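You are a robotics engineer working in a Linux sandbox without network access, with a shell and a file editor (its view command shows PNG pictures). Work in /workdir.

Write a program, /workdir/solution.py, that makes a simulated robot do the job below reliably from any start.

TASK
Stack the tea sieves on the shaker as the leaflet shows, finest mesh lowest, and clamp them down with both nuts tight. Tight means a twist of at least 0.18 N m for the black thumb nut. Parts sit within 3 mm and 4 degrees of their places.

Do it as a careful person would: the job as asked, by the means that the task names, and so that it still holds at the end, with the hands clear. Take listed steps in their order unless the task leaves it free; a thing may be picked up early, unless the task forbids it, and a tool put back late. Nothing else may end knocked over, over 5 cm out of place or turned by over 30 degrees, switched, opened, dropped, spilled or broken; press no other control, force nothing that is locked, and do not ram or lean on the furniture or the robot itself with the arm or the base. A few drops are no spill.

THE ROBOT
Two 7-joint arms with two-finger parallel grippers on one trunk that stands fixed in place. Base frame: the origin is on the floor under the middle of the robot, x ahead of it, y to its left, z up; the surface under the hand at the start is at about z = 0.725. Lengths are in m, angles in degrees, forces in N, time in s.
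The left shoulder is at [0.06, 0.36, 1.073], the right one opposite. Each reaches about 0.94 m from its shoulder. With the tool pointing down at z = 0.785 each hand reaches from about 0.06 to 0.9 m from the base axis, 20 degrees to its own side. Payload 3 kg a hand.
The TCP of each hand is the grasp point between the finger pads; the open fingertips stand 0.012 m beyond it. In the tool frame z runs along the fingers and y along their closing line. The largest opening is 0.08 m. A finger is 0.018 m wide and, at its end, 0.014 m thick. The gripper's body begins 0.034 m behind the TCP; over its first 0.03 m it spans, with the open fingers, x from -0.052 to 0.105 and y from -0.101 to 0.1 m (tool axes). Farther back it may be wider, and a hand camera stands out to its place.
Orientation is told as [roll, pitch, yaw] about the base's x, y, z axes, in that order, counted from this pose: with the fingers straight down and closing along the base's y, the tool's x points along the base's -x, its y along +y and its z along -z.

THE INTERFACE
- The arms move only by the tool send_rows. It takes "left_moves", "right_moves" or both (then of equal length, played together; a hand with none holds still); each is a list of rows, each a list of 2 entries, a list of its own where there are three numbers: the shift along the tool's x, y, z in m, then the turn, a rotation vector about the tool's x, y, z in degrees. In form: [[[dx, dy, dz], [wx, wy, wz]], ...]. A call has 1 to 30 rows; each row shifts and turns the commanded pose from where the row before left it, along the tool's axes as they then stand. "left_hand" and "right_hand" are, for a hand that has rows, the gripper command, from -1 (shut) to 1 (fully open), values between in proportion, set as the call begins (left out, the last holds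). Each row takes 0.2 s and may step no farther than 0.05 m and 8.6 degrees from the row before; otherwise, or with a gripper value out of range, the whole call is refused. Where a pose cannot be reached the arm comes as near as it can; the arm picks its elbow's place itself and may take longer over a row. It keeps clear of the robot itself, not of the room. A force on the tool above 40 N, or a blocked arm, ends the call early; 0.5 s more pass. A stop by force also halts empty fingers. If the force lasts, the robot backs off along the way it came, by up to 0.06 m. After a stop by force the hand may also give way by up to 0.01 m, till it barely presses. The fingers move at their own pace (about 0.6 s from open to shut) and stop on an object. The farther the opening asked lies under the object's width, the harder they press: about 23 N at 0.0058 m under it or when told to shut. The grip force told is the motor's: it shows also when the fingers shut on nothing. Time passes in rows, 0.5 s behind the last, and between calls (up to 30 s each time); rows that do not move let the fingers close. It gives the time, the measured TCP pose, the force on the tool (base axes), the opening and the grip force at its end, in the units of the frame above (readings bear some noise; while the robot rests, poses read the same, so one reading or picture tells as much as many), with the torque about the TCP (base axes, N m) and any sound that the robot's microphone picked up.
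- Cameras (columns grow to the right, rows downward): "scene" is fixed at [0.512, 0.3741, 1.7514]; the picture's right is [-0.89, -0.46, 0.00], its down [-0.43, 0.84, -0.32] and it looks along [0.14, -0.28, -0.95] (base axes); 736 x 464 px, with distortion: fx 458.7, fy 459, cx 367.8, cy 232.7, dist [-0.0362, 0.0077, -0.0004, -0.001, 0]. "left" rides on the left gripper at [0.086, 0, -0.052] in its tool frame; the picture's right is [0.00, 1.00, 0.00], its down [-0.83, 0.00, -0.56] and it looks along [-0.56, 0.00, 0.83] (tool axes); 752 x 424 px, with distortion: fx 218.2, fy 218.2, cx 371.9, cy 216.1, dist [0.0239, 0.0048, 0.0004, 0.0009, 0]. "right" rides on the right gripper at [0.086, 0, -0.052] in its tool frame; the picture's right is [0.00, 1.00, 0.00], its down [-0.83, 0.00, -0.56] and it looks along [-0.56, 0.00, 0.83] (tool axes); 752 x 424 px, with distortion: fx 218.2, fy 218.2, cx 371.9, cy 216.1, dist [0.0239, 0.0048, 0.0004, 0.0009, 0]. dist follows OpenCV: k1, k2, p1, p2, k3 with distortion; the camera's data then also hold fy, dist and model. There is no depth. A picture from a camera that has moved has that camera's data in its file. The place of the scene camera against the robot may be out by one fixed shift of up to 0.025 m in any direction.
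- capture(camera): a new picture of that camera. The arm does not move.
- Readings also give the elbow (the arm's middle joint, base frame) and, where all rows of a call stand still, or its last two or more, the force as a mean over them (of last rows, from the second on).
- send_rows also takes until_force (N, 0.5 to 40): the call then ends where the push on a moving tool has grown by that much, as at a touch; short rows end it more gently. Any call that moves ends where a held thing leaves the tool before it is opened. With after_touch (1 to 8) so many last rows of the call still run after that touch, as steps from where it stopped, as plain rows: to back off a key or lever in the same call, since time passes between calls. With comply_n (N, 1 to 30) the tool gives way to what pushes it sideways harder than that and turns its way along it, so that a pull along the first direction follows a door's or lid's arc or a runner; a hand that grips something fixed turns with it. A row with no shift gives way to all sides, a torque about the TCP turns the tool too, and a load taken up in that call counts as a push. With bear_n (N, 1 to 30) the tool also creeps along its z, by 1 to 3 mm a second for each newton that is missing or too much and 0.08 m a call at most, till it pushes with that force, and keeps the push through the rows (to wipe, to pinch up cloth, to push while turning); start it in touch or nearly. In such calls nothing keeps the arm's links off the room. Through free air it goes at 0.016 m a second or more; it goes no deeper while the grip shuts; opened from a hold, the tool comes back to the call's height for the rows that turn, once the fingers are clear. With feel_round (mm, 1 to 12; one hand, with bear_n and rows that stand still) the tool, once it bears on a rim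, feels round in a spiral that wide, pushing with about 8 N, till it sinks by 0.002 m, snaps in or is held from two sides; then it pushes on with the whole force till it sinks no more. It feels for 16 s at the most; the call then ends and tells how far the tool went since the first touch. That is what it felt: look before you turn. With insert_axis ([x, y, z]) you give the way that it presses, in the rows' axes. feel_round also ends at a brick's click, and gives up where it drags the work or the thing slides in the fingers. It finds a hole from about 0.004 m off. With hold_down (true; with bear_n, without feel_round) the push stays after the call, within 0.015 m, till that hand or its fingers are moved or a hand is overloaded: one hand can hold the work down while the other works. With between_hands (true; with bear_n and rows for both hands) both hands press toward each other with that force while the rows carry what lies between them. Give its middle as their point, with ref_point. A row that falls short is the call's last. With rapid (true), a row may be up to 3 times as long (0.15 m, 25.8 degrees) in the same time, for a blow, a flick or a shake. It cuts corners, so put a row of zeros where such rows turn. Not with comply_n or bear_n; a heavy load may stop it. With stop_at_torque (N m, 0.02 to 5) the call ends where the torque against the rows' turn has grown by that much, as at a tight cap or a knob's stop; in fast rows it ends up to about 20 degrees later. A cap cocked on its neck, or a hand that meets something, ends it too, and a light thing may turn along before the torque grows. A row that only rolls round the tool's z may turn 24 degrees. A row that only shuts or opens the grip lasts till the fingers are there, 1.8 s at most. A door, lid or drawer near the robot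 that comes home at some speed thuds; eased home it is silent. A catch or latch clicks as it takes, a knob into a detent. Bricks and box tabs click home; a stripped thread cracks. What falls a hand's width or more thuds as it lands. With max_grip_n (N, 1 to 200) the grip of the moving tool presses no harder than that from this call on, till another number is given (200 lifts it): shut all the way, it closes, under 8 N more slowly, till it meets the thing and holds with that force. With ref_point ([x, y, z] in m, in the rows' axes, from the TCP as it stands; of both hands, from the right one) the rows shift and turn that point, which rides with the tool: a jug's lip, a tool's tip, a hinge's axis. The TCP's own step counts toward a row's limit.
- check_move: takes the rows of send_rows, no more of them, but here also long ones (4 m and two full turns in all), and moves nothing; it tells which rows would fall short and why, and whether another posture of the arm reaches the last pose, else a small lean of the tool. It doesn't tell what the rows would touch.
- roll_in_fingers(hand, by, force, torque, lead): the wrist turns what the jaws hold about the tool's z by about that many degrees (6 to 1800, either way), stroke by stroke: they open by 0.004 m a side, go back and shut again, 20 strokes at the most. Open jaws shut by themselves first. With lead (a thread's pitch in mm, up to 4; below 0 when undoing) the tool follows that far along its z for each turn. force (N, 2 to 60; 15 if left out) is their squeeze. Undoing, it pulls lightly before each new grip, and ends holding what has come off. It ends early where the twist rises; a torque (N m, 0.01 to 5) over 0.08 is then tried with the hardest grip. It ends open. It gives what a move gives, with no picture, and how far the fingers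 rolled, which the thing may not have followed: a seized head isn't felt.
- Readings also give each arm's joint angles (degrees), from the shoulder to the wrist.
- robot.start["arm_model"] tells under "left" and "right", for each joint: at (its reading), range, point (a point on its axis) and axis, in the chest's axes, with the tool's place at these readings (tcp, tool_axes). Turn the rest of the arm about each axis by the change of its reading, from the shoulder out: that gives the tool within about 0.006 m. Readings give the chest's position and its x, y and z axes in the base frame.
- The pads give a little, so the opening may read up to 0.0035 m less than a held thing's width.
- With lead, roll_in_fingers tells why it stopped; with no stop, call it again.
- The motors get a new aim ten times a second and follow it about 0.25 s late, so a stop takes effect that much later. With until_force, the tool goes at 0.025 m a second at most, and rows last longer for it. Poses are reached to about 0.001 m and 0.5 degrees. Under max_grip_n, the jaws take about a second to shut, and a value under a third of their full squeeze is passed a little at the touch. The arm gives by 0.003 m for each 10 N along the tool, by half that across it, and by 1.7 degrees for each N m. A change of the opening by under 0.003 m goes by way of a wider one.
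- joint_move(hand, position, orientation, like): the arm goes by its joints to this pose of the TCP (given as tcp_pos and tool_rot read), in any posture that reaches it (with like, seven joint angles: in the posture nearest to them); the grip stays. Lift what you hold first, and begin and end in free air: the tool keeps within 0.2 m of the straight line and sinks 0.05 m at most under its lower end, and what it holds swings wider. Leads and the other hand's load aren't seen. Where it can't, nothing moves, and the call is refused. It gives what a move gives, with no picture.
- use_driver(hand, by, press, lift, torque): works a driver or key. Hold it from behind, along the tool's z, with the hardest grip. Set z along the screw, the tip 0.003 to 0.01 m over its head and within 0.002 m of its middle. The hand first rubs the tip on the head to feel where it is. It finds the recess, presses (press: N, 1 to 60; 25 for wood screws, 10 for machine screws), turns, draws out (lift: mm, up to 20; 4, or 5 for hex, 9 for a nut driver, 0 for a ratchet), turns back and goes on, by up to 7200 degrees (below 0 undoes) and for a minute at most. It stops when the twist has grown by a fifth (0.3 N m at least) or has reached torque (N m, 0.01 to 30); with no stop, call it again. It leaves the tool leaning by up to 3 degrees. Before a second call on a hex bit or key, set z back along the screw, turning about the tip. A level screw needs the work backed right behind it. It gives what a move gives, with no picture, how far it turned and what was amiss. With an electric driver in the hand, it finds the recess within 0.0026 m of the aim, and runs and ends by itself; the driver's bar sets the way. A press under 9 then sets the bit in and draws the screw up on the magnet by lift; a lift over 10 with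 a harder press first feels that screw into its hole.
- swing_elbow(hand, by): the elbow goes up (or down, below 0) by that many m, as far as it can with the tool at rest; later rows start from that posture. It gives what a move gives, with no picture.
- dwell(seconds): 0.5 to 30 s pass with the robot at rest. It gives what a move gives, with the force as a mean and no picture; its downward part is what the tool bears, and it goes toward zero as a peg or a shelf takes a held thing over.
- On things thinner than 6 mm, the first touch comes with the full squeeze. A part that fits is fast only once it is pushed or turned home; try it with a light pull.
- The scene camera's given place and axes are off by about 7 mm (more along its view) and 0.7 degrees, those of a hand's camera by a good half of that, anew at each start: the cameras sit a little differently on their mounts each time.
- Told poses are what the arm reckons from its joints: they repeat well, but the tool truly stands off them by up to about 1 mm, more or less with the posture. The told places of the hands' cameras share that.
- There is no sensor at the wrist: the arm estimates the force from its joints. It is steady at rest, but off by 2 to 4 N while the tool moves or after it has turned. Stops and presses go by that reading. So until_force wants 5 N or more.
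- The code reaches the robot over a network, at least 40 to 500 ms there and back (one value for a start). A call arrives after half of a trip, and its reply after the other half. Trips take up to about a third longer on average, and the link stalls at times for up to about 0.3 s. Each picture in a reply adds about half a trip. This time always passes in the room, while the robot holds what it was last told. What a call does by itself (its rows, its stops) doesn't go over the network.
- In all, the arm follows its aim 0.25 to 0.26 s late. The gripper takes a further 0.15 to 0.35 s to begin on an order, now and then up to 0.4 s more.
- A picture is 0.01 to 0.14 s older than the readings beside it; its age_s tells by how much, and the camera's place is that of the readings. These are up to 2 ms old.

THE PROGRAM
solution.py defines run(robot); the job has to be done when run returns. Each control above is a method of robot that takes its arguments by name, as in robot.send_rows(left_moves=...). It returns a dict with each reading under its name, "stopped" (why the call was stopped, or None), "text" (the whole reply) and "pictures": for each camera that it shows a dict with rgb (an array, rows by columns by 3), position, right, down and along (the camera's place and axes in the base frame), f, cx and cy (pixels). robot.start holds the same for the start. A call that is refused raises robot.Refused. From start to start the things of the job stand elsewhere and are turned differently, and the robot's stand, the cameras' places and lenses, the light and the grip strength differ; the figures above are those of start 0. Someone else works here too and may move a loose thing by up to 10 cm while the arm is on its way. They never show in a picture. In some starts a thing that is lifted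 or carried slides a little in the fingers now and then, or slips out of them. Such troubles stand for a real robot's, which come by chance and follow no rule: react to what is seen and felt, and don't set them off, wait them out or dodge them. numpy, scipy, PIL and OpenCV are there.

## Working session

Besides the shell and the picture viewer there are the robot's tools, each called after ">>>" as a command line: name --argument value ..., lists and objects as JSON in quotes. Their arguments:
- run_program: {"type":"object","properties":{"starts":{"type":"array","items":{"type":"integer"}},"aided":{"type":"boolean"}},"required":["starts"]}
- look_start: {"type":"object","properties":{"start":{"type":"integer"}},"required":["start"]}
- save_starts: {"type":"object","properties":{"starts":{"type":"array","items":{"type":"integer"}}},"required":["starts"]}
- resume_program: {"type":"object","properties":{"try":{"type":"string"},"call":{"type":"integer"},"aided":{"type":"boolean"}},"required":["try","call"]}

Start 0 reads:
t: 0.0
left_tcp_pos: [0.5179, 0.2308, 1.0188]
left_tool_rot: [0.0, 0.0, 0.0]
left_ft_force: [0.0, 0.0, 0.0]
left_ft_torque: [0.0, 0.0, 0.0]
left_opening: 0.08
left_gripper_force: 0.2
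left_joint angles: [10.7, -8.6, 5.0, 136.6, 0.9, 52.0, 15.0]
left_elbow: [0.0919, 0.3469, 1.3979]
right_tcp_pos: [0.6188, -0.2285, 1.0421]
right_tool_rot: [0.0, 0.0, 0.0]
right_ft_force: [0.0, 0.0, 0.0]
right_ft_torque: [0.0, 0.0, 0.0]
right_opening: 0.08
right_gripper_force: 0.1
right_joint angles: [8.7, 6.0, 4.6, 115.3, -0.6, 58.6, 13.6]
right_elbow: [0.173, -0.3361, 1.379]
chest position: [0.0001, 0.0001, 1.0729]
chest axes: [[1.0, 0.0, 0.0], [0.0, 1.0, 0.0], [0.0, 0.0, 1.0]]
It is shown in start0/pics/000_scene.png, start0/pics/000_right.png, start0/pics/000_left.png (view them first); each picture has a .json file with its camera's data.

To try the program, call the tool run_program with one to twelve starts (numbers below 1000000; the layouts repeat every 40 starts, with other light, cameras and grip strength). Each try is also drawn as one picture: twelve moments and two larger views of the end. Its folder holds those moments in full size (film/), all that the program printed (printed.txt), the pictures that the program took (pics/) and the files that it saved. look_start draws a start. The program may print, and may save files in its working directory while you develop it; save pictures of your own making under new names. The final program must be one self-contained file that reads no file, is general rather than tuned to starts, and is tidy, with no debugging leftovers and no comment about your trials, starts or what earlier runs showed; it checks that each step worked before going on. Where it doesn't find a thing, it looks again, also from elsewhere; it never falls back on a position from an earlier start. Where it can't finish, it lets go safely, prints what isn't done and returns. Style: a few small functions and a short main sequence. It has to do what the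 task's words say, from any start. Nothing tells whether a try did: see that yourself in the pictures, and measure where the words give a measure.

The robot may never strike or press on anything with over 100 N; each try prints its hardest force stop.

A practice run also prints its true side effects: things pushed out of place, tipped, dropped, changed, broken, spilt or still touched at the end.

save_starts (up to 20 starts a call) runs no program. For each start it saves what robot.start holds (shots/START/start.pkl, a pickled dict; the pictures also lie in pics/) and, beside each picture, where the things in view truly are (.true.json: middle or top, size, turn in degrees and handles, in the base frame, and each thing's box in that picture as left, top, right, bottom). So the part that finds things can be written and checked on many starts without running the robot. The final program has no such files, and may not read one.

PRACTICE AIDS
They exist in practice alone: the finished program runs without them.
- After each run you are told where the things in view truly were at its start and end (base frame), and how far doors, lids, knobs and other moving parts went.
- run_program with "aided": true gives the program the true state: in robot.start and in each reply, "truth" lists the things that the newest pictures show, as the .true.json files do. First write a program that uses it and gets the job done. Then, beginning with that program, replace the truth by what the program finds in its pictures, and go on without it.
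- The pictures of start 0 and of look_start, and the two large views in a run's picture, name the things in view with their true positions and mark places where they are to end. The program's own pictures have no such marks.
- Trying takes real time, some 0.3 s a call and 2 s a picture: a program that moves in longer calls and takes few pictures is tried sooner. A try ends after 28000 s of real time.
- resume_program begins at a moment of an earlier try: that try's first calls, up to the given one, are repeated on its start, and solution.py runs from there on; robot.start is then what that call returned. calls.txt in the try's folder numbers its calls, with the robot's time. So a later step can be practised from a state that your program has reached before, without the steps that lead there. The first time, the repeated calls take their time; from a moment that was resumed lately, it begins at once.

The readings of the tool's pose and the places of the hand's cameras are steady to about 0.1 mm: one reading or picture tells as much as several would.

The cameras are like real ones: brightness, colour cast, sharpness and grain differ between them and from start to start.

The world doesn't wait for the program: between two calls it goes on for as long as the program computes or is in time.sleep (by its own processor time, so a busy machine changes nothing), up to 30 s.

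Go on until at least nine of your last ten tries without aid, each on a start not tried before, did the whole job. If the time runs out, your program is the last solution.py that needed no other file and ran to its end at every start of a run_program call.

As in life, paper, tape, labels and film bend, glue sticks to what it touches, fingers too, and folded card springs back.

```bash
cd /workdir; ls -laR . | head -50; cat start0/pics/*.json; nproc; free -g
```

```text
.:
total 16
drwxr-xr-x  4 agent agent 4096 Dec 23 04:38 .
drwxr-xr-x 22 root  root  4096 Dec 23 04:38 ..
drwxr-xr-x  2 agent agent 4096 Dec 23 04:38 pics
drwxr-xr-x  3 agent agent 4096 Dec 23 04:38 start0

./pics:
total 8
drwxr-xr-x 2 agent agent 4096 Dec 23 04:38 .
drwxr-xr-x 4 agent agent 4096 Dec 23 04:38 ..

./start0:
total 12
drwxr-xr-x 3 agent agent 4096 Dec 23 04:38 .
drwxr-xr-x 4 agent agent 4096 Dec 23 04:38 ..
drwxr-xr-x 2 agent agent 4096 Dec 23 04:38 pics

./start0/pics:
total 1292
drwxr-xr-x 2 agent agent   4096 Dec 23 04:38 .
drwxr-xr-x 3 agent agent   4096 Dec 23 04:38 ..
-rw-r--r-- 1 agent agent    272 Jan  1  1970 000_left.json
-rw-r--r-- 1 agent agent 460997 Jan  1  1970 000_left.png
-rw-r--r-- 1 agent agent    275 Jan  1  1970 000_right.json
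-rw-r--r-- 1 agent agent 374808 Jan  1  1970 000_right.png
-rw-r--r-- 1 agent agent    274 Jan  1  1970 000_scene.json
-rw-r--r-- 1 agent agent 459938 Jan  1  1970 000_scene.png
{"position": [0.4316, 0.232, 1.0708], "right": [0.001, 1.0, -0.0006], "down": [0.8269, -0.0005, 0.5623], "along": [0.5623, -0.0011, -0.8269], "f": 218.2, "cx": 371.9, "cy": 216.1, "fy": 218.2, "dist": [0.0239, 0.0048, 0.0004, 0.0009, 0], "model": "radial", "age_s": 0.015}{"position": [0.5329, -0.2289, 1.0946], "right": [0.0011, 1.0, -0.0007], "down": [0.8268, -0.0005, 0.5626], "along": [0.5626, -0.0012, -0.8268], "f": 218.2, "cx": 371.9, "cy": 216.1, "fy": 218.2, "dist": [0.0239, 0.0048, 0.0004, 0.0009, 0], "model": "radial", "age_s": 0.031}{"position": [0.512, 0.3741, 1.7514], "right": [-0.8887, -0.4585, 0.0], "down": [-0.435, 0.8431, -0.3162], "along": [0.145, -0.281, -0.9487], "f": 458.7, "cx": 367.8, "cy": 232.7, "fy": 459.0, "dist": [-0.0362, 0.0077, -0.0004, -0.001, 0], "model": "radial", "age_s": 0.026}2
               total        used        free      shared  buff/cache   available
Mem:               3           0           3           0           0           3
Swap:              0           0           0
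```

View /workdir/start0/pics/000_scene.png

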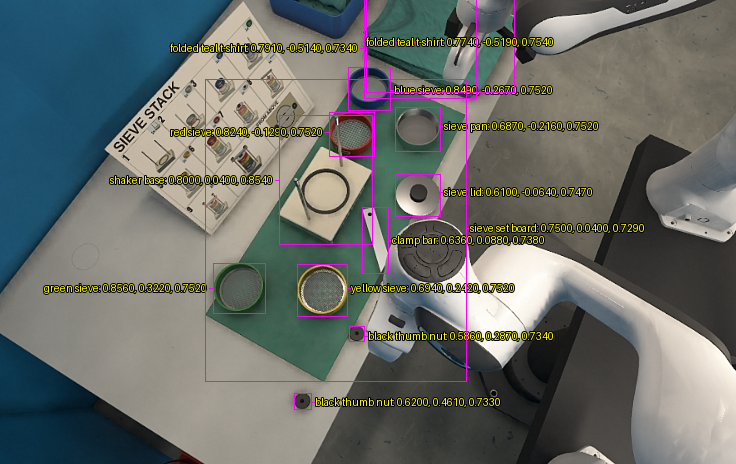

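View /workdir/start0/pics/000_right.png

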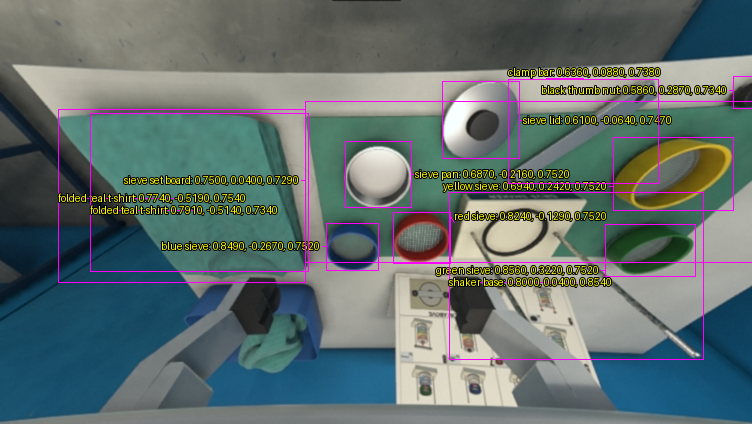

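View /workdir/start0/pics/000_left.png

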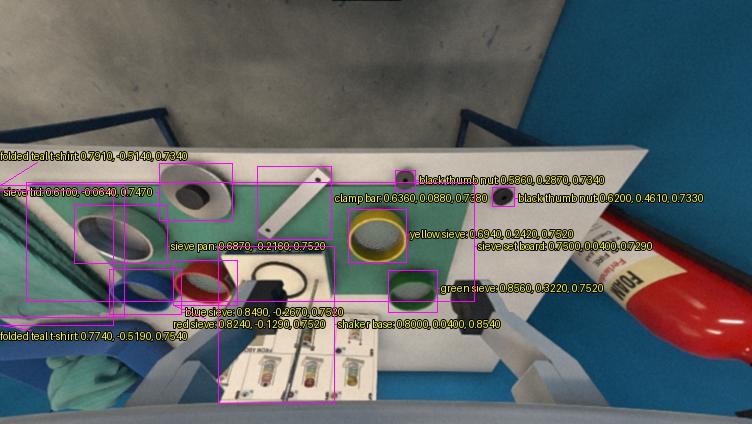

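>>> save_starts --starts '[0,1,2,3,4,5,6,7,8,9,10,11,12,13,14,15,16,17,18,19]'

```text
shots/0: start.pkl, pics/000_scene.true.json, pics/000_right.true.json, pics/000_left.true.json
shots/1: start.pkl, pics/000_scene.true.json, pics/000_right.true.json, pics/000_left.true.json
shots/2: start.pkl, pics/000_scene.true.json, pics/000_right.true.json, pics/000_left.true.json
shots/3: start.pkl, pics/000_scene.true.json, pics/000_right.true.json, pics/000_left.true.json
shots/4: start.pkl, pics/000_scene.true.json, pics/000_right.true.json, pics/000_left.true.json
shots/5: start.pkl, pics/000_scene.true.json, pics/000_right.true.json, pics/000_left.true.json
shots/6: start.pkl, pics/000_scene.true.json, pics/000_right.true.json, pics/000_left.true.json
shots/7: start.pkl, pics/000_scene.true.json, pics/000_right.true.json, pics/000_left.true.json
shots/8: start.pkl, pics/000_scene.true.json, pics/000_right.true.json, pics/000_left.true.json
shots/9: start.pkl, pics/000_scene.true.json, pics/000_right.true.json, pics/000_left.true.json
shots/10: start.pkl, pics/000_scene.true.json, pics/000_right.true.json, pics/000_left.true.json
shots/11: start.pkl, pics/000_scene.true.json, pics/000_right.true.json, pics/000_left.true.json
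shots/12: start.pkl, pics/000_scene.true.json, pics/000_right.true.json, pics/000_left.true.json
shots/13: start.pkl, pics/000_scene.true.json, pics/000_right.true.json, pics/000_left.true.json
shots/14: start.pkl, pics/000_scene.true.json, pics/000_right.true.json, pics/000_left.true.json
shots/15: start.pkl, pics/000_scene.true.json, pics/000_right.true.json, pics/000_left.true.json
shots/16: start.pkl, pics/000_scene.true.json, pics/000_right.true.json, pics/000_left.true.json
shots/17: start.pkl, pics/000_scene.true.json, pics/000_right.true.json, pics/000_left.true.json
shots/18: start.pkl, pics/000_scene.true.json, pics/000_right.true.json, pics/000_left.true.json
shots/19: start.pkl, pics/000_scene.true.json, pics/000_right.true.json, pics/000_left.true.json
```

```bash
cd /workdir; ls -R shots | head -40; cat shots/0/pics/*scene*.true.json; python3 -c "
import cv2,scipy,numpy,sys;print(cv2.__version__,scipy.__version__,numpy.__version__,sys.version)"; pip list 2>/dev/null
```

```text
shots:
0
1
10
11
12
13
14
15
16
17
18
19
2
3
4
5
6
7
8
9

shots/0:
pics
start.pkl

shots/0/pics:
000_left.json
000_left.png
000_left.true.json
000_right.json
000_right.png
000_right.true.json
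000_scene.json
000_scene.png
000_scene.true.json

shots/1:
pics
start.pkl
{"time_s": 0.0, "things": [{"name": "sieve pan", "centre": [0.687, -0.216, 0.752], "size": [0.106, 0.106, 0.038], "yaw": 82.0, "tilt": 0, "foot_top_z": [0.733, 0.771], "box": [395, 107, 440, 151]}, {"name": "blue sieve", "centre": [0.849, -0.267, 0.752], "size": [0.106, 0.106, 0.038], "yaw": 4.0, "tilt": 0, "foot_top_z": [0.733, 0.771], "box": [348, 67, 390, 110]}, {"name": "green sieve", "centre": [0.856, 0.322, 0.752], "size": [0.106, 0.106, 0.038], "yaw": 149.0, "tilt": 0, "foot_top_z": [0.733, 0.771], "box": [213, 263, 265, 313]}, {"name": "yellow sieve", "centre": [0.694, 0.242, 0.752], "size": [0.106, 0.106, 0.038], "yaw": 78.0, "tilt": 0, "foot_top_z": [0.733, 0.771], "box": [297, 264, 347, 316]}, {"name": "red sieve", "centre": [0.824, -0.129, 0.752], "size": [0.106, 0.106, 0.038], "yaw": -177.0, "tilt": 0, "foot_top_z": [0.733, 0.771], "box": [329, 112, 374, 156]}, {"name": "sieve lid", "centre": [0.61, -0.064, 0.747], "size": [0.106, 0.106, 0.029], "yaw": 85.0, "tilt": 0, "foot_top_z": [0.733, 0.762], "box": [395, 174, 440, 216]}, {"name": "clamp bar", "centre": [0.636, 0.088, 0.738], "size": [0.184, 0.028, 0.01], "yaw": -47.0, "tilt": 0, "foot_top_z": [0.733, 0.743], "box": [362, 207, 388, 273]}, {"name": "black thumb nut", "centre": [0.62, 0.461, 0.733], "size": [0.032, 0.03, 0.016], "yaw": -18.0, "tilt": 0, "foot_top_z": [0.725, 0.741], "box": [294, 393, 311, 409]}, {"name": "black thumb nut", "centre": [0.586, 0.287, 0.734], "size": [0.032, 0.03, 0.016], "yaw": 27.0, "tilt": 8, "foot_top_z": [0.723, 0.745], "box": [349, 326, 364, 341]}, {"name": "sieve set board", "centre": [0.75, 0.04, 0.729], "size": [0.736, 0.3, 0.008], "yaw": -90.0, "tilt": 0, "foot_top_z": [0.725, 0.733], "box":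 [205, 79, 466, 381]}, {"name": "shaker base", "centre": [0.8, 0.04, 0.854], "size": [0.2, 0.14, 0.242], "yaw": -90.0, "tilt": 0, "foot_top_z": [0.733, 0.975], "box": [279, 115, 372, 244]}, {"name": "folded teal t-shirt", "centre": [0.774, -0.519, 0.754], "size": [0.286, 0.372, 0.02], "yaw": -89.0, "tilt": 0, "foot_top_z": [0.745, 0.764], "box": [366, -5, 514, 92]}, {"name": "folded teal t-shirt", "centre": [0.791, -0.514, 0.734], "size": [0.286, 0.372, 0.02], "yaw": -91.0, "tilt": 0, "foot_top_z": [0.721, 0.747], "box": [364, -4, 476, 98]}]}4.12.0 1.16.1 2.3.5 3.13.15 (main, Aug  5 2026, 12:25:43) [GCC 15.3.0]
```

>>> save_starts --starts '[20,21,22,23,24,25,26,27,28,29,30,31,32,33,34,35,36,37,38,39]'

```text
shots/20: start.pkl, pics/000_scene.true.json, pics/000_right.true.json, pics/000_left.true.json
shots/21: start.pkl, pics/000_scene.true.json, pics/000_right.true.json, pics/000_left.true.json
shots/22: start.pkl, pics/000_scene.true.json, pics/000_right.true.json, pics/000_left.true.json
shots/23: start.pkl, pics/000_scene.true.json, pics/000_right.true.json, pics/000_left.true.json
shots/24: start.pkl, pics/000_scene.true.json, pics/000_right.true.json, pics/000_left.true.json
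shots/25: start.pkl, pics/000_scene.true.json, pics/000_right.true.json, pics/000_left.true.json
shots/26: start.pkl, pics/000_scene.true.json, pics/000_right.true.json, pics/000_left.true.json
shots/27: start.pkl, pics/000_scene.true.json, pics/000_right.true.json, pics/000_left.true.json
shots/28: start.pkl, pics/000_scene.true.json, pics/000_right.true.json, pics/000_left.true.json
shots/29: start.pkl, pics/000_scene.true.json, pics/000_right.true.json, pics/000_left.true.json
shots/30: start.pkl, pics/000_scene.true.json, pics/000_right.true.json, pics/000_left.true.json
shots/31: start.pkl, pics/000_scene.true.json, pics/000_right.true.json, pics/000_left.true.json
shots/32: start.pkl, pics/000_scene.true.json, pics/000_right.true.json, pics/000_left.true.json
shots/33: start.pkl, pics/000_scene.true.json, pics/000_right.true.json, pics/000_left.true.json
shots/34: start.pkl, pics/000_scene.true.json, pics/000_right.true.json, pics/000_left.true.json
shots/35: start.pkl, pics/000_scene.true.json, pics/000_right.true.json, pics/000_left.true.json
shots/36: start.pkl, pics/000_scene.true.json, pics/000_right.true.json, pics/000_left.true.json
shots/37: start.pkl, pics/000_scene.true.json, pics/000_right.true.json, pics/000_left.true.json
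shots/38: start.pkl, pics/000_scene.true.json, pics/000_right.true.json, pics/000_left.true.json
shots/39: start.pkl, pics/000_scene.true.json, pics/000_right.true.json, pics/000_left.true.json
```

```bash
cd /workdir; cat > mont.py <<'E'
import cv2,numpy as np,sys
def mont(files,out,cols=3,scale=1.0):
    ims=[cv2.imread(f) if isinstance(f,str) else f for f in files]
    ims=[cv2.resize(i,None,fx=scale,fy=scale,interpolation=cv2.INTER_AREA if scale<1 else cv2.INTER_CUBIC) for i in ims]
    h=max(i.shape[0] for i in ims);w=max(i.shape[1] for i in ims)
    rows=(len(ims)+cols-1)//cols
    M=np.zeros((rows*h,cols*w,3),np.uint8)
    for k,i in enumerate(ims):
        M[k//cols*h:k//cols*h+i.shape[0],k%cols*w:k%cols*w+i.shape[1]]=i
    cv2.imwrite(out,M)
if __name__=='__main__':
    mont(sys.argv[4:],sys.argv[1],int(sys.argv[2]),float(sys.argv[3]))
E
mkdir -p v; python3 mont.py v/a.png 3 0.9 shots/{0,1,2,3,4,5,6,7,8}/pics/000_scene.png
python3 -c "
import pickle
s=pickle.load(open('shots/0/start.pkl','rb'))
for k,v in s.items():
    if k!='pictures': print(k,repr(v))
for k,v in s['pictures'].items(): print(k,{a:b for a,b in v.items() if a!='rgb'})
"
```

```text
stopped None
text 't: 0.0\nleft_tcp_pos: [0.5179, 0.2308, 1.0188]\nleft_tool_rot: [0.0, 0.0, 0.0]\nleft_ft_force: [0.0, 0.0, 0.0]\nleft_ft_torque: [0.0, 0.0, 0.0]\nleft_opening: 0.08\nleft_gripper_force: 0.2\nleft_joint angles: [10.7, -8.6, 5.0, 136.6, 0.9, 52.0, 15.0]\nleft_elbow: [0.0919, 0.3469, 1.3979]\nright_tcp_pos: [0.6188, -0.2285, 1.0421]\nright_tool_rot: [0.0, 0.0, 0.0]\nright_ft_force: [0.0, 0.0, 0.0]\nright_ft_torque: [0.0, 0.0, 0.0]\nright_opening: 0.08\nright_gripper_force: 0.1\nright_joint angles: [8.7, 6.0, 4.6, 115.3, -0.6, 58.6, 13.6]\nright_elbow: [0.173, -0.3361, 1.379]\nchest position: [0.0001,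 0.0001, 1.0729]\nchest axes: [[1.0, 0.0, 0.0], [0.0, 1.0, 0.0], [0.0, 0.0, 1.0]]'
t 0.0
left_tcp_pos [0.5179, 0.2308, 1.0188]
left_tool_rot [0.0, 0.0, 0.0]
left_ft_force [0.0, 0.0, 0.0]
left_ft_torque [0.0, 0.0, 0.0]
left_opening 0.08
left_gripper_force 0.2
left_joint angles [10.7, -8.6, 5.0, 136.6, 0.9, 52.0, 15.0]
left_elbow [0.0919, 0.3469, 1.3979]
right_tcp_pos [0.6188, -0.2285, 1.0421]
right_tool_rot [0.0, 0.0, 0.0]
right_ft_force [0.0, 0.0, 0.0]
right_ft_torque [0.0, 0.0, 0.0]
right_opening 0.08
right_gripper_force 0.1
right_joint angles [8.7, 6.0, 4.6, 115.3, -0.6, 58.6, 13.6]
right_elbow [0.173, -0.3361, 1.379]
chest position [0.0001, 0.0001, 1.0729]
chest axes [[1.0, 0.0, 0.0], [0.0, 1.0, 0.0], [0.0, 0.0, 1.0]]
arm_model {'left': {'at': [10.65, -8.57, 5.03, 136.6, 0.95, 51.96, 15.04], 'range': [[-164.0, 164.0], [-99.0, 99.0], [-164.0, 164.0], [6.0, 174.0], [-164.0, 164.0], [-33.0, 179.0], [-209.0, 119.0]], 'point': [[0.06, 0.36, 0.0], [0.06, 0.36, 0.0], [0.0137, 0.3687, 0.3125], [0.0922, 0.3466, 0.3247], [0.433, 0.2536, 0.1529], [0.433, 0.2536, 0.1529], [0.5179, 0.2308, 0.0459]], 'axis': [[0.0, 0.0, -1.0], [0.1848, 0.9828, 0.0], [0.1465, -0.0276, -0.9888], [0.2693, 0.963, 0.0131], [-0.7604, 0.2043, 0.6165], [0.2595, 0.9658, 0.0], [0.0004, -0.0001, 1.0]], 'slides': [False, False, False, False, False, False, False], 'tcp': [0.5179, 0.2308, -0.0541], 'tool_axes': [[-1.0, 0.0, 0.0004], [0.0, 1.0, 0.0001], [-0.0004, 0.0001, -1.0]]}, 'right': {'at': [8.75, 6.04, 4.61, 115.34, -0.57, 58.64, 13.63], 'range': [[-164.0, 164.0], [-99.0, 99.0], [-164.0, 164.0], [6.0, 174.0], [-164.0, 164.0], [-33.0, 179.0], [-209.0, 119.0]], 'point': [[0.06, -0.36, 0.0], [0.06, -0.36, 0.0], [0.0929, -0.3549, 0.3142], [0.1727, -0.3359, 0.3056], [0.5333, -0.2493, 0.1762], [0.5333, -0.2493, 0.1762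], [0.6188, -0.2286, 0.0692]], 'axis': [[0.0, 0.0, 1.0], [-0.1521, 0.9884, 0.0], [0.104, 0.016, 0.9944], [-0.2306, 0.973, 0.0085], [0.8299, 0.2012, -0.5204], [-0.2357, 0.9718, -0.0001], [0.0, -0.0001, -1.0]], 'slides': [False, False, False, False, False, False, False], 'tcp': [0.6188, -0.2286, -0.0308], 'tool_axes': [[-1.0, 0.0, 0.0], [0.0, 1.0, -0.0001], [0.0, -0.0001, -1.0]]}}
scene {'position': array([0.512 , 0.3741, 1.7514]), 'right': array([-0.8887, -0.4585,  0.    ]), 'down': array([-0.435 ,  0.8431, -0.3162]), 'along': array([ 0.145 , -0.281 , -0.9487]), 'f': 458.7, 'cx': 367.8, 'cy': 232.7, 'fy': 459.0, 'dist': array([-0.0362,  0.0077, -0.0004, -0.001 ,  0.    ]), 'model': 'radial', 'age_s': 0.026}
right {'position': array([ 0.5329, -0.2289,  1.0946]), 'right': array([ 1.1e-03,  1.0e+00, -7.0e-04]), 'down': array([ 8.268e-01, -5.000e-04,  5.626e-01]), 'along': array([ 0.5626, -0.0012, -0.8268]), 'f': 218.2, 'cx': 371.9, 'cy': 216.1, 'fy': 218.2, 'dist': array([0.0239, 0.0048, 0.0004, 0.0009, 0.    ]), 'model': 'radial', 'age_s': 0.031}
left {'position': array([0.4316, 0.232 , 1.0708]), 'right': array([ 1.e-03,  1.e+00, -6.e-04]), 'down': array([ 8.269e-01, -5.000e-04,  5.623e-01]), 'along': array([ 0.5623, -0.0011, -0.8269]), 'f': 218.2, 'cx': 371.9, 'cy': 216.1, 'fy': 218.2, 'dist': array([0.0239, 0.0048, 0.0004, 0.0009, 0.    ]), 'model': 'radial', 'age_s': 0.015}
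```

View /workdir/v/a.png

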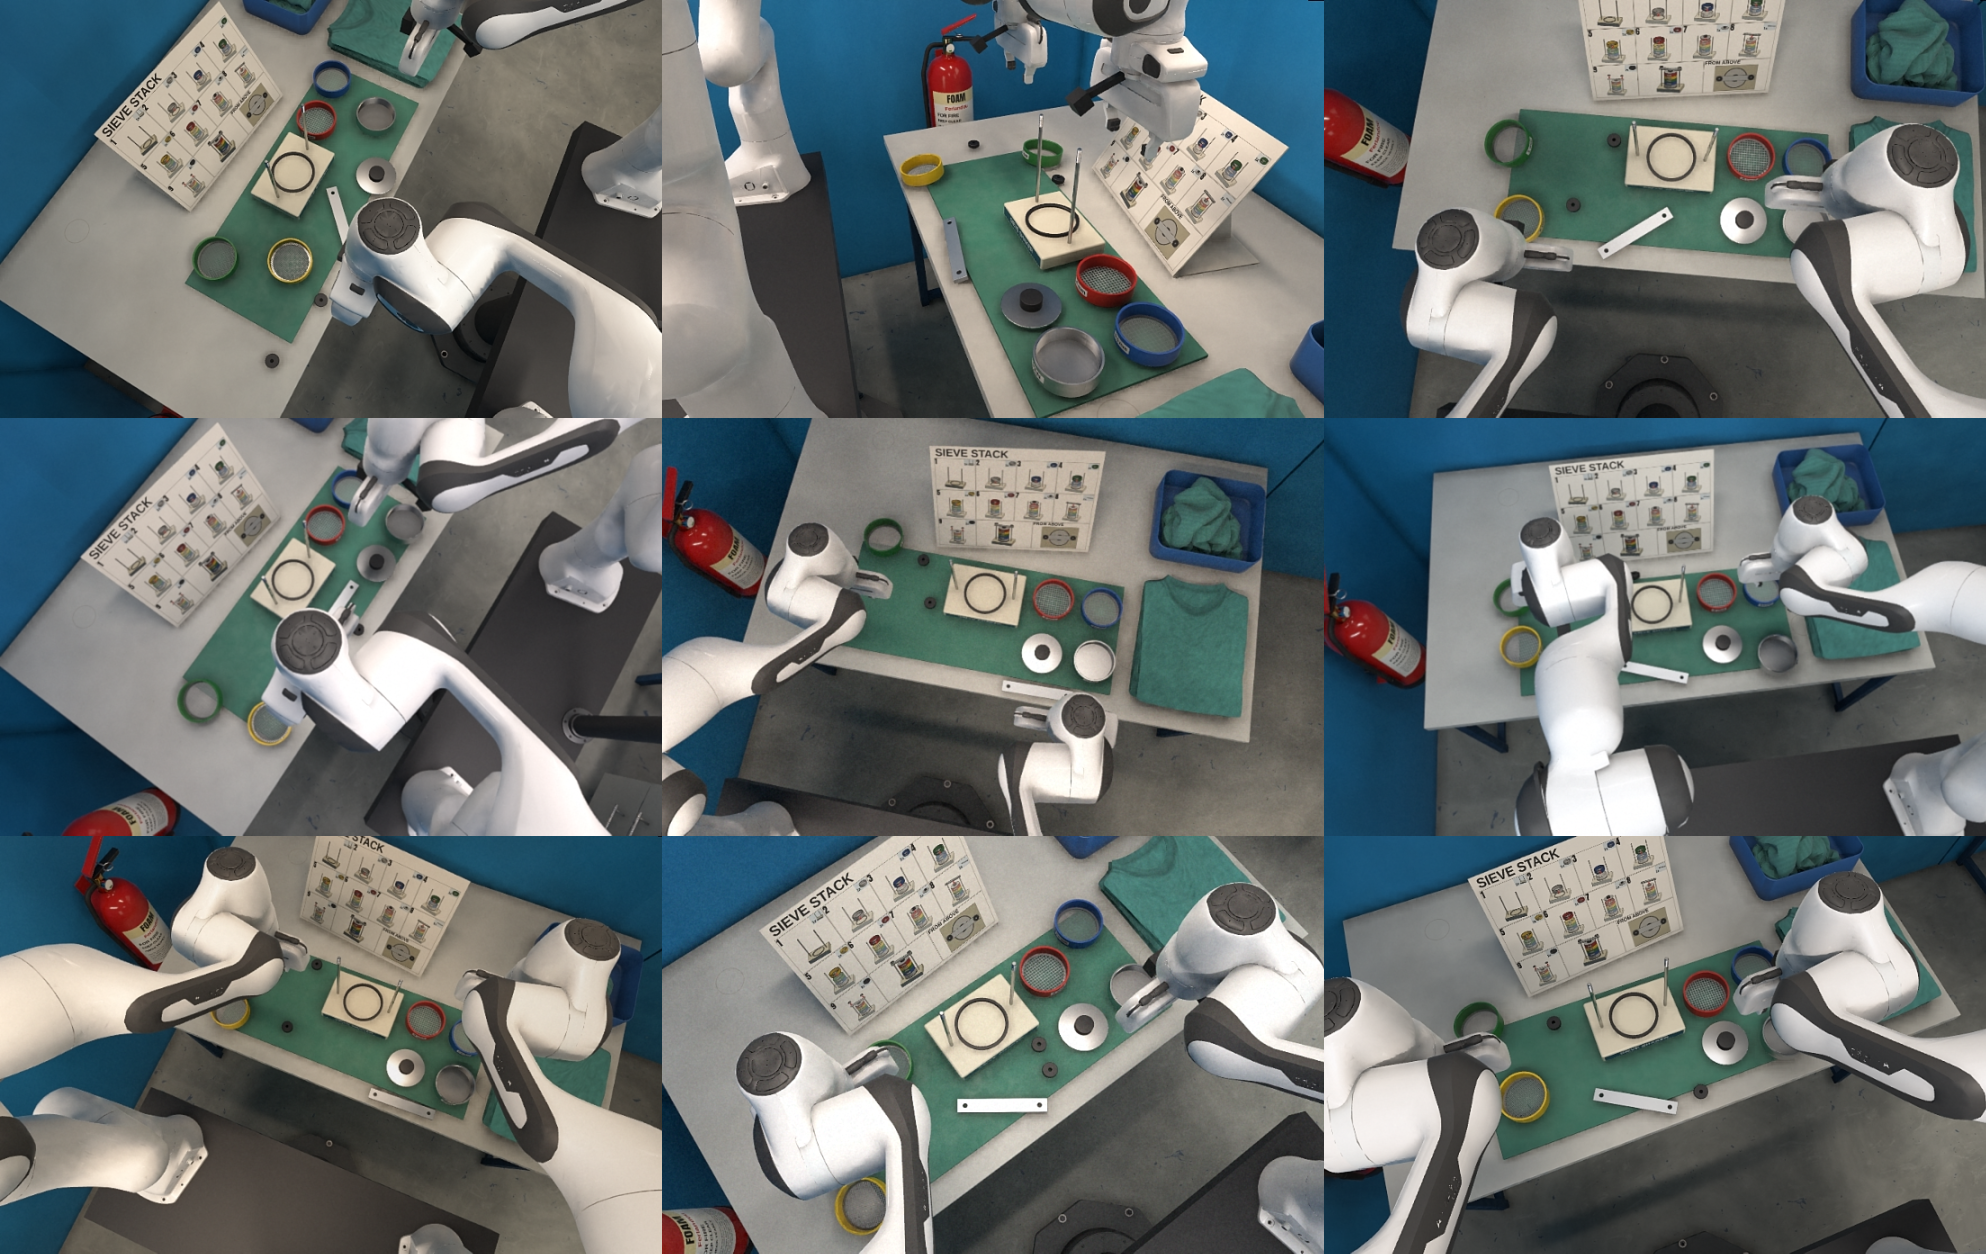

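```bash
cd /workdir; cat > tr.py <<'E'
import json,pickle,numpy as np
def truth(s):
    out=[]
    for c in ('scene','left','right'):
        for t in json.load(open(f'shots/{s}/pics/000_{c}.true.json'))['things']:
            if not any(o['name']==t['name'] and np.allclose(o['centre'],t['centre']) for o in out): out.append(t)
    return out
if __name__=='__main__':
  names=set()
  for s in range(40):
    T=truth(s); names|={(t['name'],tuple(t['size'])) for t in T}
    st=pickle.load(open(f'shots/{s}/start.pkl','rb'))
    def f(n):
        return ' '.join('%.2f,%.2f%s'%(t['centre'][0],t['centre'][1],('/t%d'%t['tilt'] if t['tilt'] else '')) for t in T if t['name']==n)
    sh=[t for t in T if t['name']=='shaker base'][0]
    bar=[t for t in T if t['name']=='clamp bar']
    print(s,'SH',sh['centre'],sh['yaw'],'|P',f('sieve pan'),'|B',f('blue sieve'),'|G',f('green sieve'),'|Y',f('yellow sieve'),'|R',f('red sieve'),'|L',f('sieve lid'),'|bar',f('clamp bar'),bar[0]['yaw'] if bar else '','|N',f('black thumb nut'))
  for n in sorted(names): print(n)
E
python3 tr.py; python3 -c "
import pickle
for s in range(40):
    st=pickle.load(open(f'shots/{s}/start.pkl','rb')); print(s,st['left_tcp_pos'],st['left_tool_rot'],st['right_tcp_pos'],st['right_tool_rot'],st['chest position'],st['pictures']['scene']['position'],st['pictures']['left']['f'],st['pictures']['scene']['f'])
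"
```

```text
0 SH [0.8, 0.04, 0.854] -90.0 |P 0.69,-0.22 |B 0.85,-0.27 |G 0.86,0.32 |Y 0.69,0.24 |R 0.82,-0.13 |L 0.61,-0.06 |bar 0.64,0.09 -47.0 |N 0.62,0.46 0.59,0.29/t8
1 SH [0.6, -0.06, 0.854] -90.0 |P 0.47,-0.37 |B 0.62,-0.37 |G 0.72,0.24/t7 |Y 0.40,0.27/t8 |R 0.62,-0.24 |L 0.47,-0.23 |bar 0.40,-0.03/t14 81.0 |N 0.71,0.13/t9 0.57,0.39
2 SH [0.75, 0.04, 0.854] -90.0 |P 0.62,-0.27 |B 0.77,-0.27 |G 0.76,0.41/t9 |Y 0.58,0.37 |R 0.77,-0.14 |L 0.62,-0.14 |bar 0.58,0.11 -54.0 |N 0.79,0.17 0.63,0.25
3 SH [0.65, 0.09, 0.854] -90.0 |P 0.49,-0.21 |B 0.67,-0.22 |G 0.67,0.47/t8 |Y 0.49,0.42 |R 0.67,-0.09 |L 0.50,-0.08 |bar 0.52,0.09 -90.0 |N 0.44,0.10/t31 0.46,0.25
4 SH [0.75, -0.06, 0.854] -90.0 |P 0.62,-0.37 |B 0.77,-0.37 |G 0.86,0.24/t8 |Y 0.61,0.32/t8 |R 0.77,-0.24 |L 0.62,-0.23 |bar 0.53,-0.24 -89.0 |N 0.82,0.13 0.70,0.08
5 SH [0.6, 0.24, 0.854] -90.0 |P 0.42,-0.07 |B 0.62,-0.07 |G 0.67,0.61/t7 |Y 0.53,0.60 |R 0.62,0.06 |L 0.47,0.07 |bar 0.42,0.26 71.0 |N 0.63,0.46 0.71,0.28/t39
6 SH [0.6, 0.04, 0.854] -90.0 |P 0.47,-0.27 |B 0.62,-0.27 |G 0.64,0.36 |Y 0.44,0.38 |R 0.62,-0.14 |L 0.47,-0.14 |bar 0.38,-0.16 -88.0 |N 0.46,0.21 0.67,0.21
7 SH [0.7, -0.06, 0.854] -90.0 |P 0.57,-0.37 |B 0.77,-0.37 |G 0.74,0.15 |Y 0.54,0.34/t6 |R 0.72,-0.24 |L 0.57,-0.23 |bar 0.54,0.00 -126.0 |N 0.54,-0.12 0.60,-0.14
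8 SH [0.75, -0.06, 0.854] -90.0 |P 0.59,-0.36 |B 0.77,-0.37 |G 0.86,0.28/t7 |Y 0.66,0.23 |R 0.75,-0.24 |L 0.62,-0.23 |bar 0.57,0.00 -120.0 |N 0.54,-0.14/t10 0.81,0.12
9 SH [0.75, 0.09, 0.854] -90.0 |P 0.62,-0.22 |B 0.77,-0.22 |G 0.77,0.47/t8 |Y 0.60,0.32 |R 0.77,-0.09 |L 0.62,-0.09 |bar 0.58,0.12 145.0 |N 0.85,0.37 0.73,0.23
10 SH [0.7, -0.06, 0.854] -90.0 |P 0.57,-0.37 |B 0.72,-0.37 |G 0.70,0.34/t6 |Y 0.54,0.29 |R 0.72,-0.24 |L 0.57,-0.23 |bar 0.53,0.09 126.0 |N 0.49,-0.10/t9 0.68,0.16
0 [0.5179, 0.2308, 1.0188] [0.0, 0.0, 0.0] [0.6188, -0.2285, 1.0421] [0.0, 0.0, 0.0] [0.0001, 0.0001, 1.0729] [0.512  0.3741 1.7514] 218.2 458.7
1 [0.621, 0.1797, 1.0088] [0.0, 0.0, 0.1] [0.6259, -0.2293, 1.0396] [0.0, 0.1, 0.2] [-0.0001, 0.0, 1.0731] [ 0.2266 -0.7521  1.353 ] 218.2 515.8
2 [0.4875, 0.2874, 0.9956] [0.0, 0.0, 0.1] [0.6021, -0.1961, 1.0775] [0.0, 0.0, 0.1] [0.0001, -0.0001, 1.0729] [0.4611 0.0505 1.7902] 218.2 525.1
3 [0.4384, 0.2705, 1.093] [0.0, 0.0, 0.0] [0.5366, -0.1006, 1.0259] [0.0, -0.1, 0.0] [-0.0001, 0.0001, 1.0729] [0.3794 0.302  1.7732] 218.2 448.0
4 [0.6372, 0.2167, 0.9907] [0.0, 0.0, 0.0] [0.4258, -0.2885, 0.9986] [0.0, 0.0, 0.1] [0.0001, 0.0001, 1.073] [ 0.3277 -0.1629  2.1337] 218.2 593.8
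5 [0.5102, 0.4353, 1.0416] [0.0, 0.0, 0.1] [0.5264, -0.0424, 1.0001] [0.0, 0.0, 0.0] [-0.0001, -0.0001, 1.0729] [0.0363 0.2985 2.0868] 218.2 593.8
6 [0.5091, 0.2498, 1.0356] [0.0, 0.0, 0.0] [0.551, -0.2356, 1.0719] [0.0, -0.1, 0.1] [-0.0, 0.0001, 1.073] [ 0.2128 -0.0339  1.7575] 218.2 419.2
7 [0.6514, 0.2245, 1.0162] [0.0, 0.0, 0.0] [0.495, -0.2759, 1.0293] [0.0, 0.0, 0.0] [-0.0001, -0.0, 1.0731] [0.4069 0.1022 1.8196] 218.2 588.2
8 [0.6024, 0.2578, 1.0838] [0.0, 0.0, 0.0] [0.5816, -0.2885, 1.0202] [0.0, 0.0, 0.0] [-0.0, 0.0, 1.073] [0.3281 0.0283 1.7369] 218.2 516.7
9 [0.5064, 0.2872, 1.0267] [0.0, 0.0, 0.0] [0.5682, -0.1256, 1.0919] [0.0, 0.0, 0.1] [-0.0001, 0.0, 1.073] [0.504  0.3922 1.764 ] 218.2 442.1
10 [0.6011, 0.2711, 1.0489] [0.0, 0.0, 0.1] [0.5187, -0.2819, 1.0571] [0.0, 0.0, 0.0] [-0.0002, -0.0, 1.073] [ 0.4343 -0.2124  1.7788] 218.2 368.3
11 [0.5718, 0.2746, 1.086] [0.0, -0.1, 0.0] [0.4892, -0.2512, 1.0919] [0.0, 0.0, 0.0] [-0.0001, -0.0, 1.0731] [ 0.4816 -0.2883  1.7341] 218.2 336.8
12 [0.5502, 0.1578, 1.093] [0.0, -0.1, -0.1] [0.4552, -0.3002, 1.0304] [0.0, 0.1, 0.1] [0.0002, -0.0001, 1.0731] [0.0738 0.0548 1.7008] 218.2 540.1
13 [0.5454, 0.1836, 1.0143] [0.0, 0.0, 0.0] [0.5107, -0.244, 1.0246] [0.0, 0.0, -0.1] [-0.0002, -0.0, 1.073] [ 0.0753 -1.057   1.1416] 218.2 593.8
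14 [0.6187, 0.2232, 1.0397] [0.0, 0.0, 0.0] [0.5771, -0.2454, 1.029] [0.0, 0.0, 0.1] [-0.0001, -0.0001, 1.0731] [ 0.531  -0.2105  1.7916] 218.2 377.0
15 [0.5508, 0.1334, 1.0835] [0.0, -0.1, 0.1] [0.5389, -0.38, 1.0184] [0.0, 0.1, 0.0] [-0.0001, 0.0001, 1.0731] [0.6043 0.3025 1.7604] 218.2 397.4
16 [0.5051, 0.2278, 1.0387] [0.0, 0.0, 0.1] [0.4827, -0.1857, 1.0721] [-0.1, -0.1, 0.1] [-0.0001, -0.0001, 1.0729] [ 0.4336 -0.1524  1.7739] 218.2 506.1
17 [0.6205, 0.235, 1.0402] [0.0, 0.0, 0.0] [0.5804, -0.3265, 1.0262] [0.0, 0.0, 0.0] [-0.0, -0.0001, 1.0729] [0.1515 0.0936 1.7935] 218.2 550.7
18 [0.4726, 0.2754, 1.0201] [0.0, 0.0, 0.1] [0.5945, -0.2436, 1.0842] [0.0, 0.0, 0.1] [-0.0002, -0.0001, 1.0729] [ 0.3847 -0.0228  1.8057] 218.2 593.8
19 [0.5331, 0.2555, 1.0408] [0.0, 0.0, 0.1] [0.6572, -0.2385, 1.0096] [0.0, 0.0, 0.0] [-0.0001, 0.0, 1.0729] [0.1557 0.2121 2.0845] 218.2 593.8
20 [0.6526, 0.1705, 1.0225] [0.0, -0.1, 0.0] [0.5236, -0.214, 1.0883] [0.0, 0.0, 0.1] [0.0, 0.0002, 1.073] [0.3707 0.2447 2.0795] 218.2 593.8
21 [0.5135, 0.2912, 1.0564] [0.0, 0.0, 0.1] [0.6026, -0.2514, 1.0063] [0.0, 0.0, 0.1] [0.0001, -0.0, 1.073] [0.1591 0.0525 1.7539] 218.2 529.3
22 [0.5031, 0.2231, 1.0395] [0.0, 0.1, -0.2] [0.5123, -0.2115, 1.0384] [0.0, 0.1, 0.1] [-0.0, 0.0, 1.073] [0.3579 0.12   1.7978] 218.2 541.0
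23 [0.6375, 0.1795, 1.0681] [0.0, 0.0, 0.0] [0.553, -0.3329, 1.0745] [0.0, 0.0, 0.1] [0.0001, -0.0002, 1.0731] [ 0.1997 -0.8587  1.0798] 218.2 593.8
24 [0.4999, 0.2966, 1.0644] [0.0, 0.0, 0.1] [0.5266, -0.2031, 0.9956] [0.0, 0.0, -0.1] [0.0001, -0.0001, 1.0729] [0.344  0.4275 2.084 ] 218.2 593.8
25 [0.5425, 0.1706, 1.0862] [0.0, 0.0, 0.2] [0.4847, -0.2589, 1.0419] [0.0, 0.0, 0.0] [-0.0001, 0.0, 1.073] [0.1909 0.0304 1.7927] 218.2 503.7
26 [0.4723, 0.4207, 1.0122] [0.0, 0.0, 0.0] [0.4805, -0.0673, 1.0215] [0.0, 0.0, 0.0] [-0.0003, -0.0, 1.0731] [0.1739 0.4085 2.0612] 218.2 593.8
27 [0.6371, 0.1404, 1.0135] [0.0, 0.0, 0.1] [0.4857, -0.3652, 1.0022] [0.0, 0.0, 0.1] [-0.0001, -0.0002, 1.073] [0.2432 0.2665 2.0783] 218.2 593.8
28 [0.4538, 0.4228, 1.0146] [0.0, 0.0, 0.0] [0.4087, -0.0387, 1.0589] [0.0, 0.0, 0.0] [0.0001, -0.0001, 1.073] [0.1774 0.1959 1.782 ] 218.2 593.8
29 [0.5186, 0.1171, 1.0817] [-0.1, 0.1, 0.3] [0.5128, -0.282, 1.0641] [0.2, 0.0, -0.3] [0.0001, -0.0, 1.0731] [0.42   0.2024 2.0809] 218.2 593.8
30 [0.4904, 0.4784, 1.0052] [0.0, 0.0, 0.1] [0.5194, -0.0344, 1.032] [0.0, 0.0, 0.0] [-0.0001, 0.0001, 1.0731] [0.1425 0.1693 1.732 ] 218.2 529.9
31 [0.6155, 0.3022, 1.0388] [0.0, 0.0, 0.1] [0.5311, -0.1558, 1.0014] [-0.1, 0.0, 0.0] [-0.0002, 0.0001, 1.073] [ 0.3378 -0.3273  2.074 ] 218.2 535.0
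32 [0.5235, 0.3098, 0.9897] [0.0, 0.0, 0.0] [0.6419, -0.2679, 1.0702] [0.0, 0.0, 0.1] [-0.0001, -0.0, 1.073] [ 0.2669 -0.1155  1.7836] 218.2 396.5
33 [0.4812, 0.0601, 1.0336] [0.0, 0.0, 0.0] [0.4538, -0.3496, 1.0746] [0.0, -0.1, 0.1] [-0.0001, -0.0001, 1.0728] [0.4369 0.5375 1.5588] 218.2 442.6
34 [0.4654, 0.2363, 1.0353] [0.0, 0.0, 0.0] [0.6552, -0.1837, 1.019] [0.0, 0.0, 0.1] [0.0001, 0.0, 1.0731] [0.5203 0.1555 1.7984] 218.2 515.5
35 [0.4951, 0.2022, 1.0107] [0.1, 0.1, -0.2] [0.4768, -0.2395, 1.058] [0.0, -0.2, 0.1] [-0.0, -0.0001, 1.0731] [0.2423 0.3684 2.0538] 218.2 593.8
36 [0.5831, 0.2913, 1.0206] [0.0, 0.0, 0.0] [0.5593, -0.2617, 1.0053] [0.0, -0.1, 0.0] [0.0001, -0.0001, 1.0731] [ 0.4606 -0.1871  1.7595] 218.2 537.8
37 [0.5151, 0.2633, 1.0359] [0.0, 0.0, 0.1] [0.638, -0.2657, 1.005] [0.0, 0.0, 0.0] [0.0, -0.0, 1.073] [0.5164 0.1297 1.7763] 218.2 511.1
38 [0.578, 0.2473, 1.0379] [0.0, 0.0, 0.0] [0.643, -0.2484, 1.084] [0.0, 0.0, 0.1] [-0.0001, -0.0, 1.0728] [ 0.2704 -0.731   1.3547] 218.2 504.3
39 [0.5692, 0.2928, 1.0426] [0.0, 0.0, 0.1] [0.5258, -0.234, 0.9965] [0.0, 0.0, 0.1] [-0.0002, 0.0001, 1.073] [ 0.4896 -0.1655  1.781 ] 218.2 366.1Traceback (most recent call last):
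  File "/workdir/tr.py", line 15, in <module>
    sh=[t for t in T if t['name']=='shaker base'][0]
       ~~~~~~~~~~~~~~~~~~~~~~~~~~~~~~~~~~~~~~~~~~^^^
IndexError: list index out of range
```

>>> look_start --start 1

```text
t: 0.0
left_tcp_pos: [0.621, 0.1797, 1.0088]
left_tool_rot: [0.0, 0.0, 0.1]
left_ft_force: [0.0, 0.0, 0.0]
left_ft_torque: [0.0, 0.0, 0.0]
left_opening: 0.08
left_gripper_force: 0.0
left_joint angles: [11.7, 10.7, 6.4, 114.3, -1.4, 55.0, 18.9]
left_elbow: [0.1949, 0.3229, 1.3681]
right_tcp_pos: [0.6259, -0.2293, 1.0396]
right_tool_rot: [0.0, 0.1, 0.2]
right_ft_force: [0.0, 0.0, 0.0]
right_ft_torque: [0.0, 0.0, 0.0]
right_opening: 0.08
right_gripper_force: 0.0
right_joint angles: [8.5, 7.3, 4.6, 114.0, -0.6, 58.7, 13.3]
right_elbow: [0.1799, -0.3352, 1.376]
chest position: [-0.0001, 0.0, 1.0731]
chest axes: [[1.0, 0.0004, 0.0], [-0.0004, 1.0, 0.0], [0.0, 0.0, 1.0]]
pictures: runs/003_start1/pics/000_scene.png, runs/003_start1/pics/000_right.png, runs/003_start1/pics/000_left.png
```

```bash
cd /workdir; sed -i "s/sh=\[t for t in T if t\['name'\]=='shaker base'\]\[0\]/sh=([t for t in T if t['name']=='shaker base']+[dict(centre=None,yaw=None)])[0]/" tr.py; python3 tr.py | tail -n +12; python3 mont.py v/a.png 2 1.3 runs/003_start1/pics/000_scene.png shots/{13,23,38}/pics/000_scene.png
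```

```text
11 SH None None |P 0.59,-0.32 |B 0.72,-0.32 |G 0.81,0.33/t7 |Y 0.54,0.31 |R 0.72,-0.19 |L 0.53,-0.18 |bar 0.52,-0.00 -102.0 |N 0.49,0.14/t10 0.61,0.14
12 SH [0.5, -0.06, 0.854] -90.0 |P 0.36,-0.37 |B 0.52,-0.37 |G 0.50,0.26 |Y 0.34,0.19 |R 0.52,-0.24 |L 0.38,-0.23 |bar 0.35,0.01 -75.0 |N 0.61,0.23/t9 0.54,0.15
13 SH [0.7, -0.01, 0.854] -90.0 |P 0.57,-0.32 |B 0.72,-0.32 |G 0.76,0.28 |Y 0.54,0.28 |R 0.72,-0.19 |L 0.57,-0.18 |bar 0.56,0.02 -111.0 |N 0.73,0.18 0.50,0.16
14 SH [0.8, -0.06, 0.854] -90.0 |P 0.68,-0.37 |B 0.82,-0.37 |G 0.81,0.34/t6 |Y 0.66,0.28 |R 0.82,-0.24 |L 0.68,-0.23 |bar 0.57,0.06 89.0 |N 0.63,-0.15 0.59,0.19/t9
15 SH [0.75, -0.11, 0.854] -90.0 |P 0.62,-0.42 |B 0.77,-0.42 |G 0.85,0.20/t10 |Y 0.69,0.34 |R 0.77,-0.29 |L 0.62,-0.28 |bar 0.58,-0.12 46.0 |N 0.64,0.13 0.76,0.05
16 SH [0.7, 0.04, 0.854] -90.0 |P 0.59,-0.26 |B 0.72,-0.27 |G 0.81,0.36/t9 |Y 0.60,0.43/t7 |R 0.72,-0.14 |L 0.57,-0.14 |bar 0.47,0.03/t180 90.0 |N 0.60,0.27 0.52,0.18Traceback (most recent call last):
  File "/workdir/tr.py", line 11, in <module>
    T=truth(s); names|={(t['name'],tuple(t['size'])) for t in T}
                                         ~^^^^^^^^
KeyError: 'size'
```

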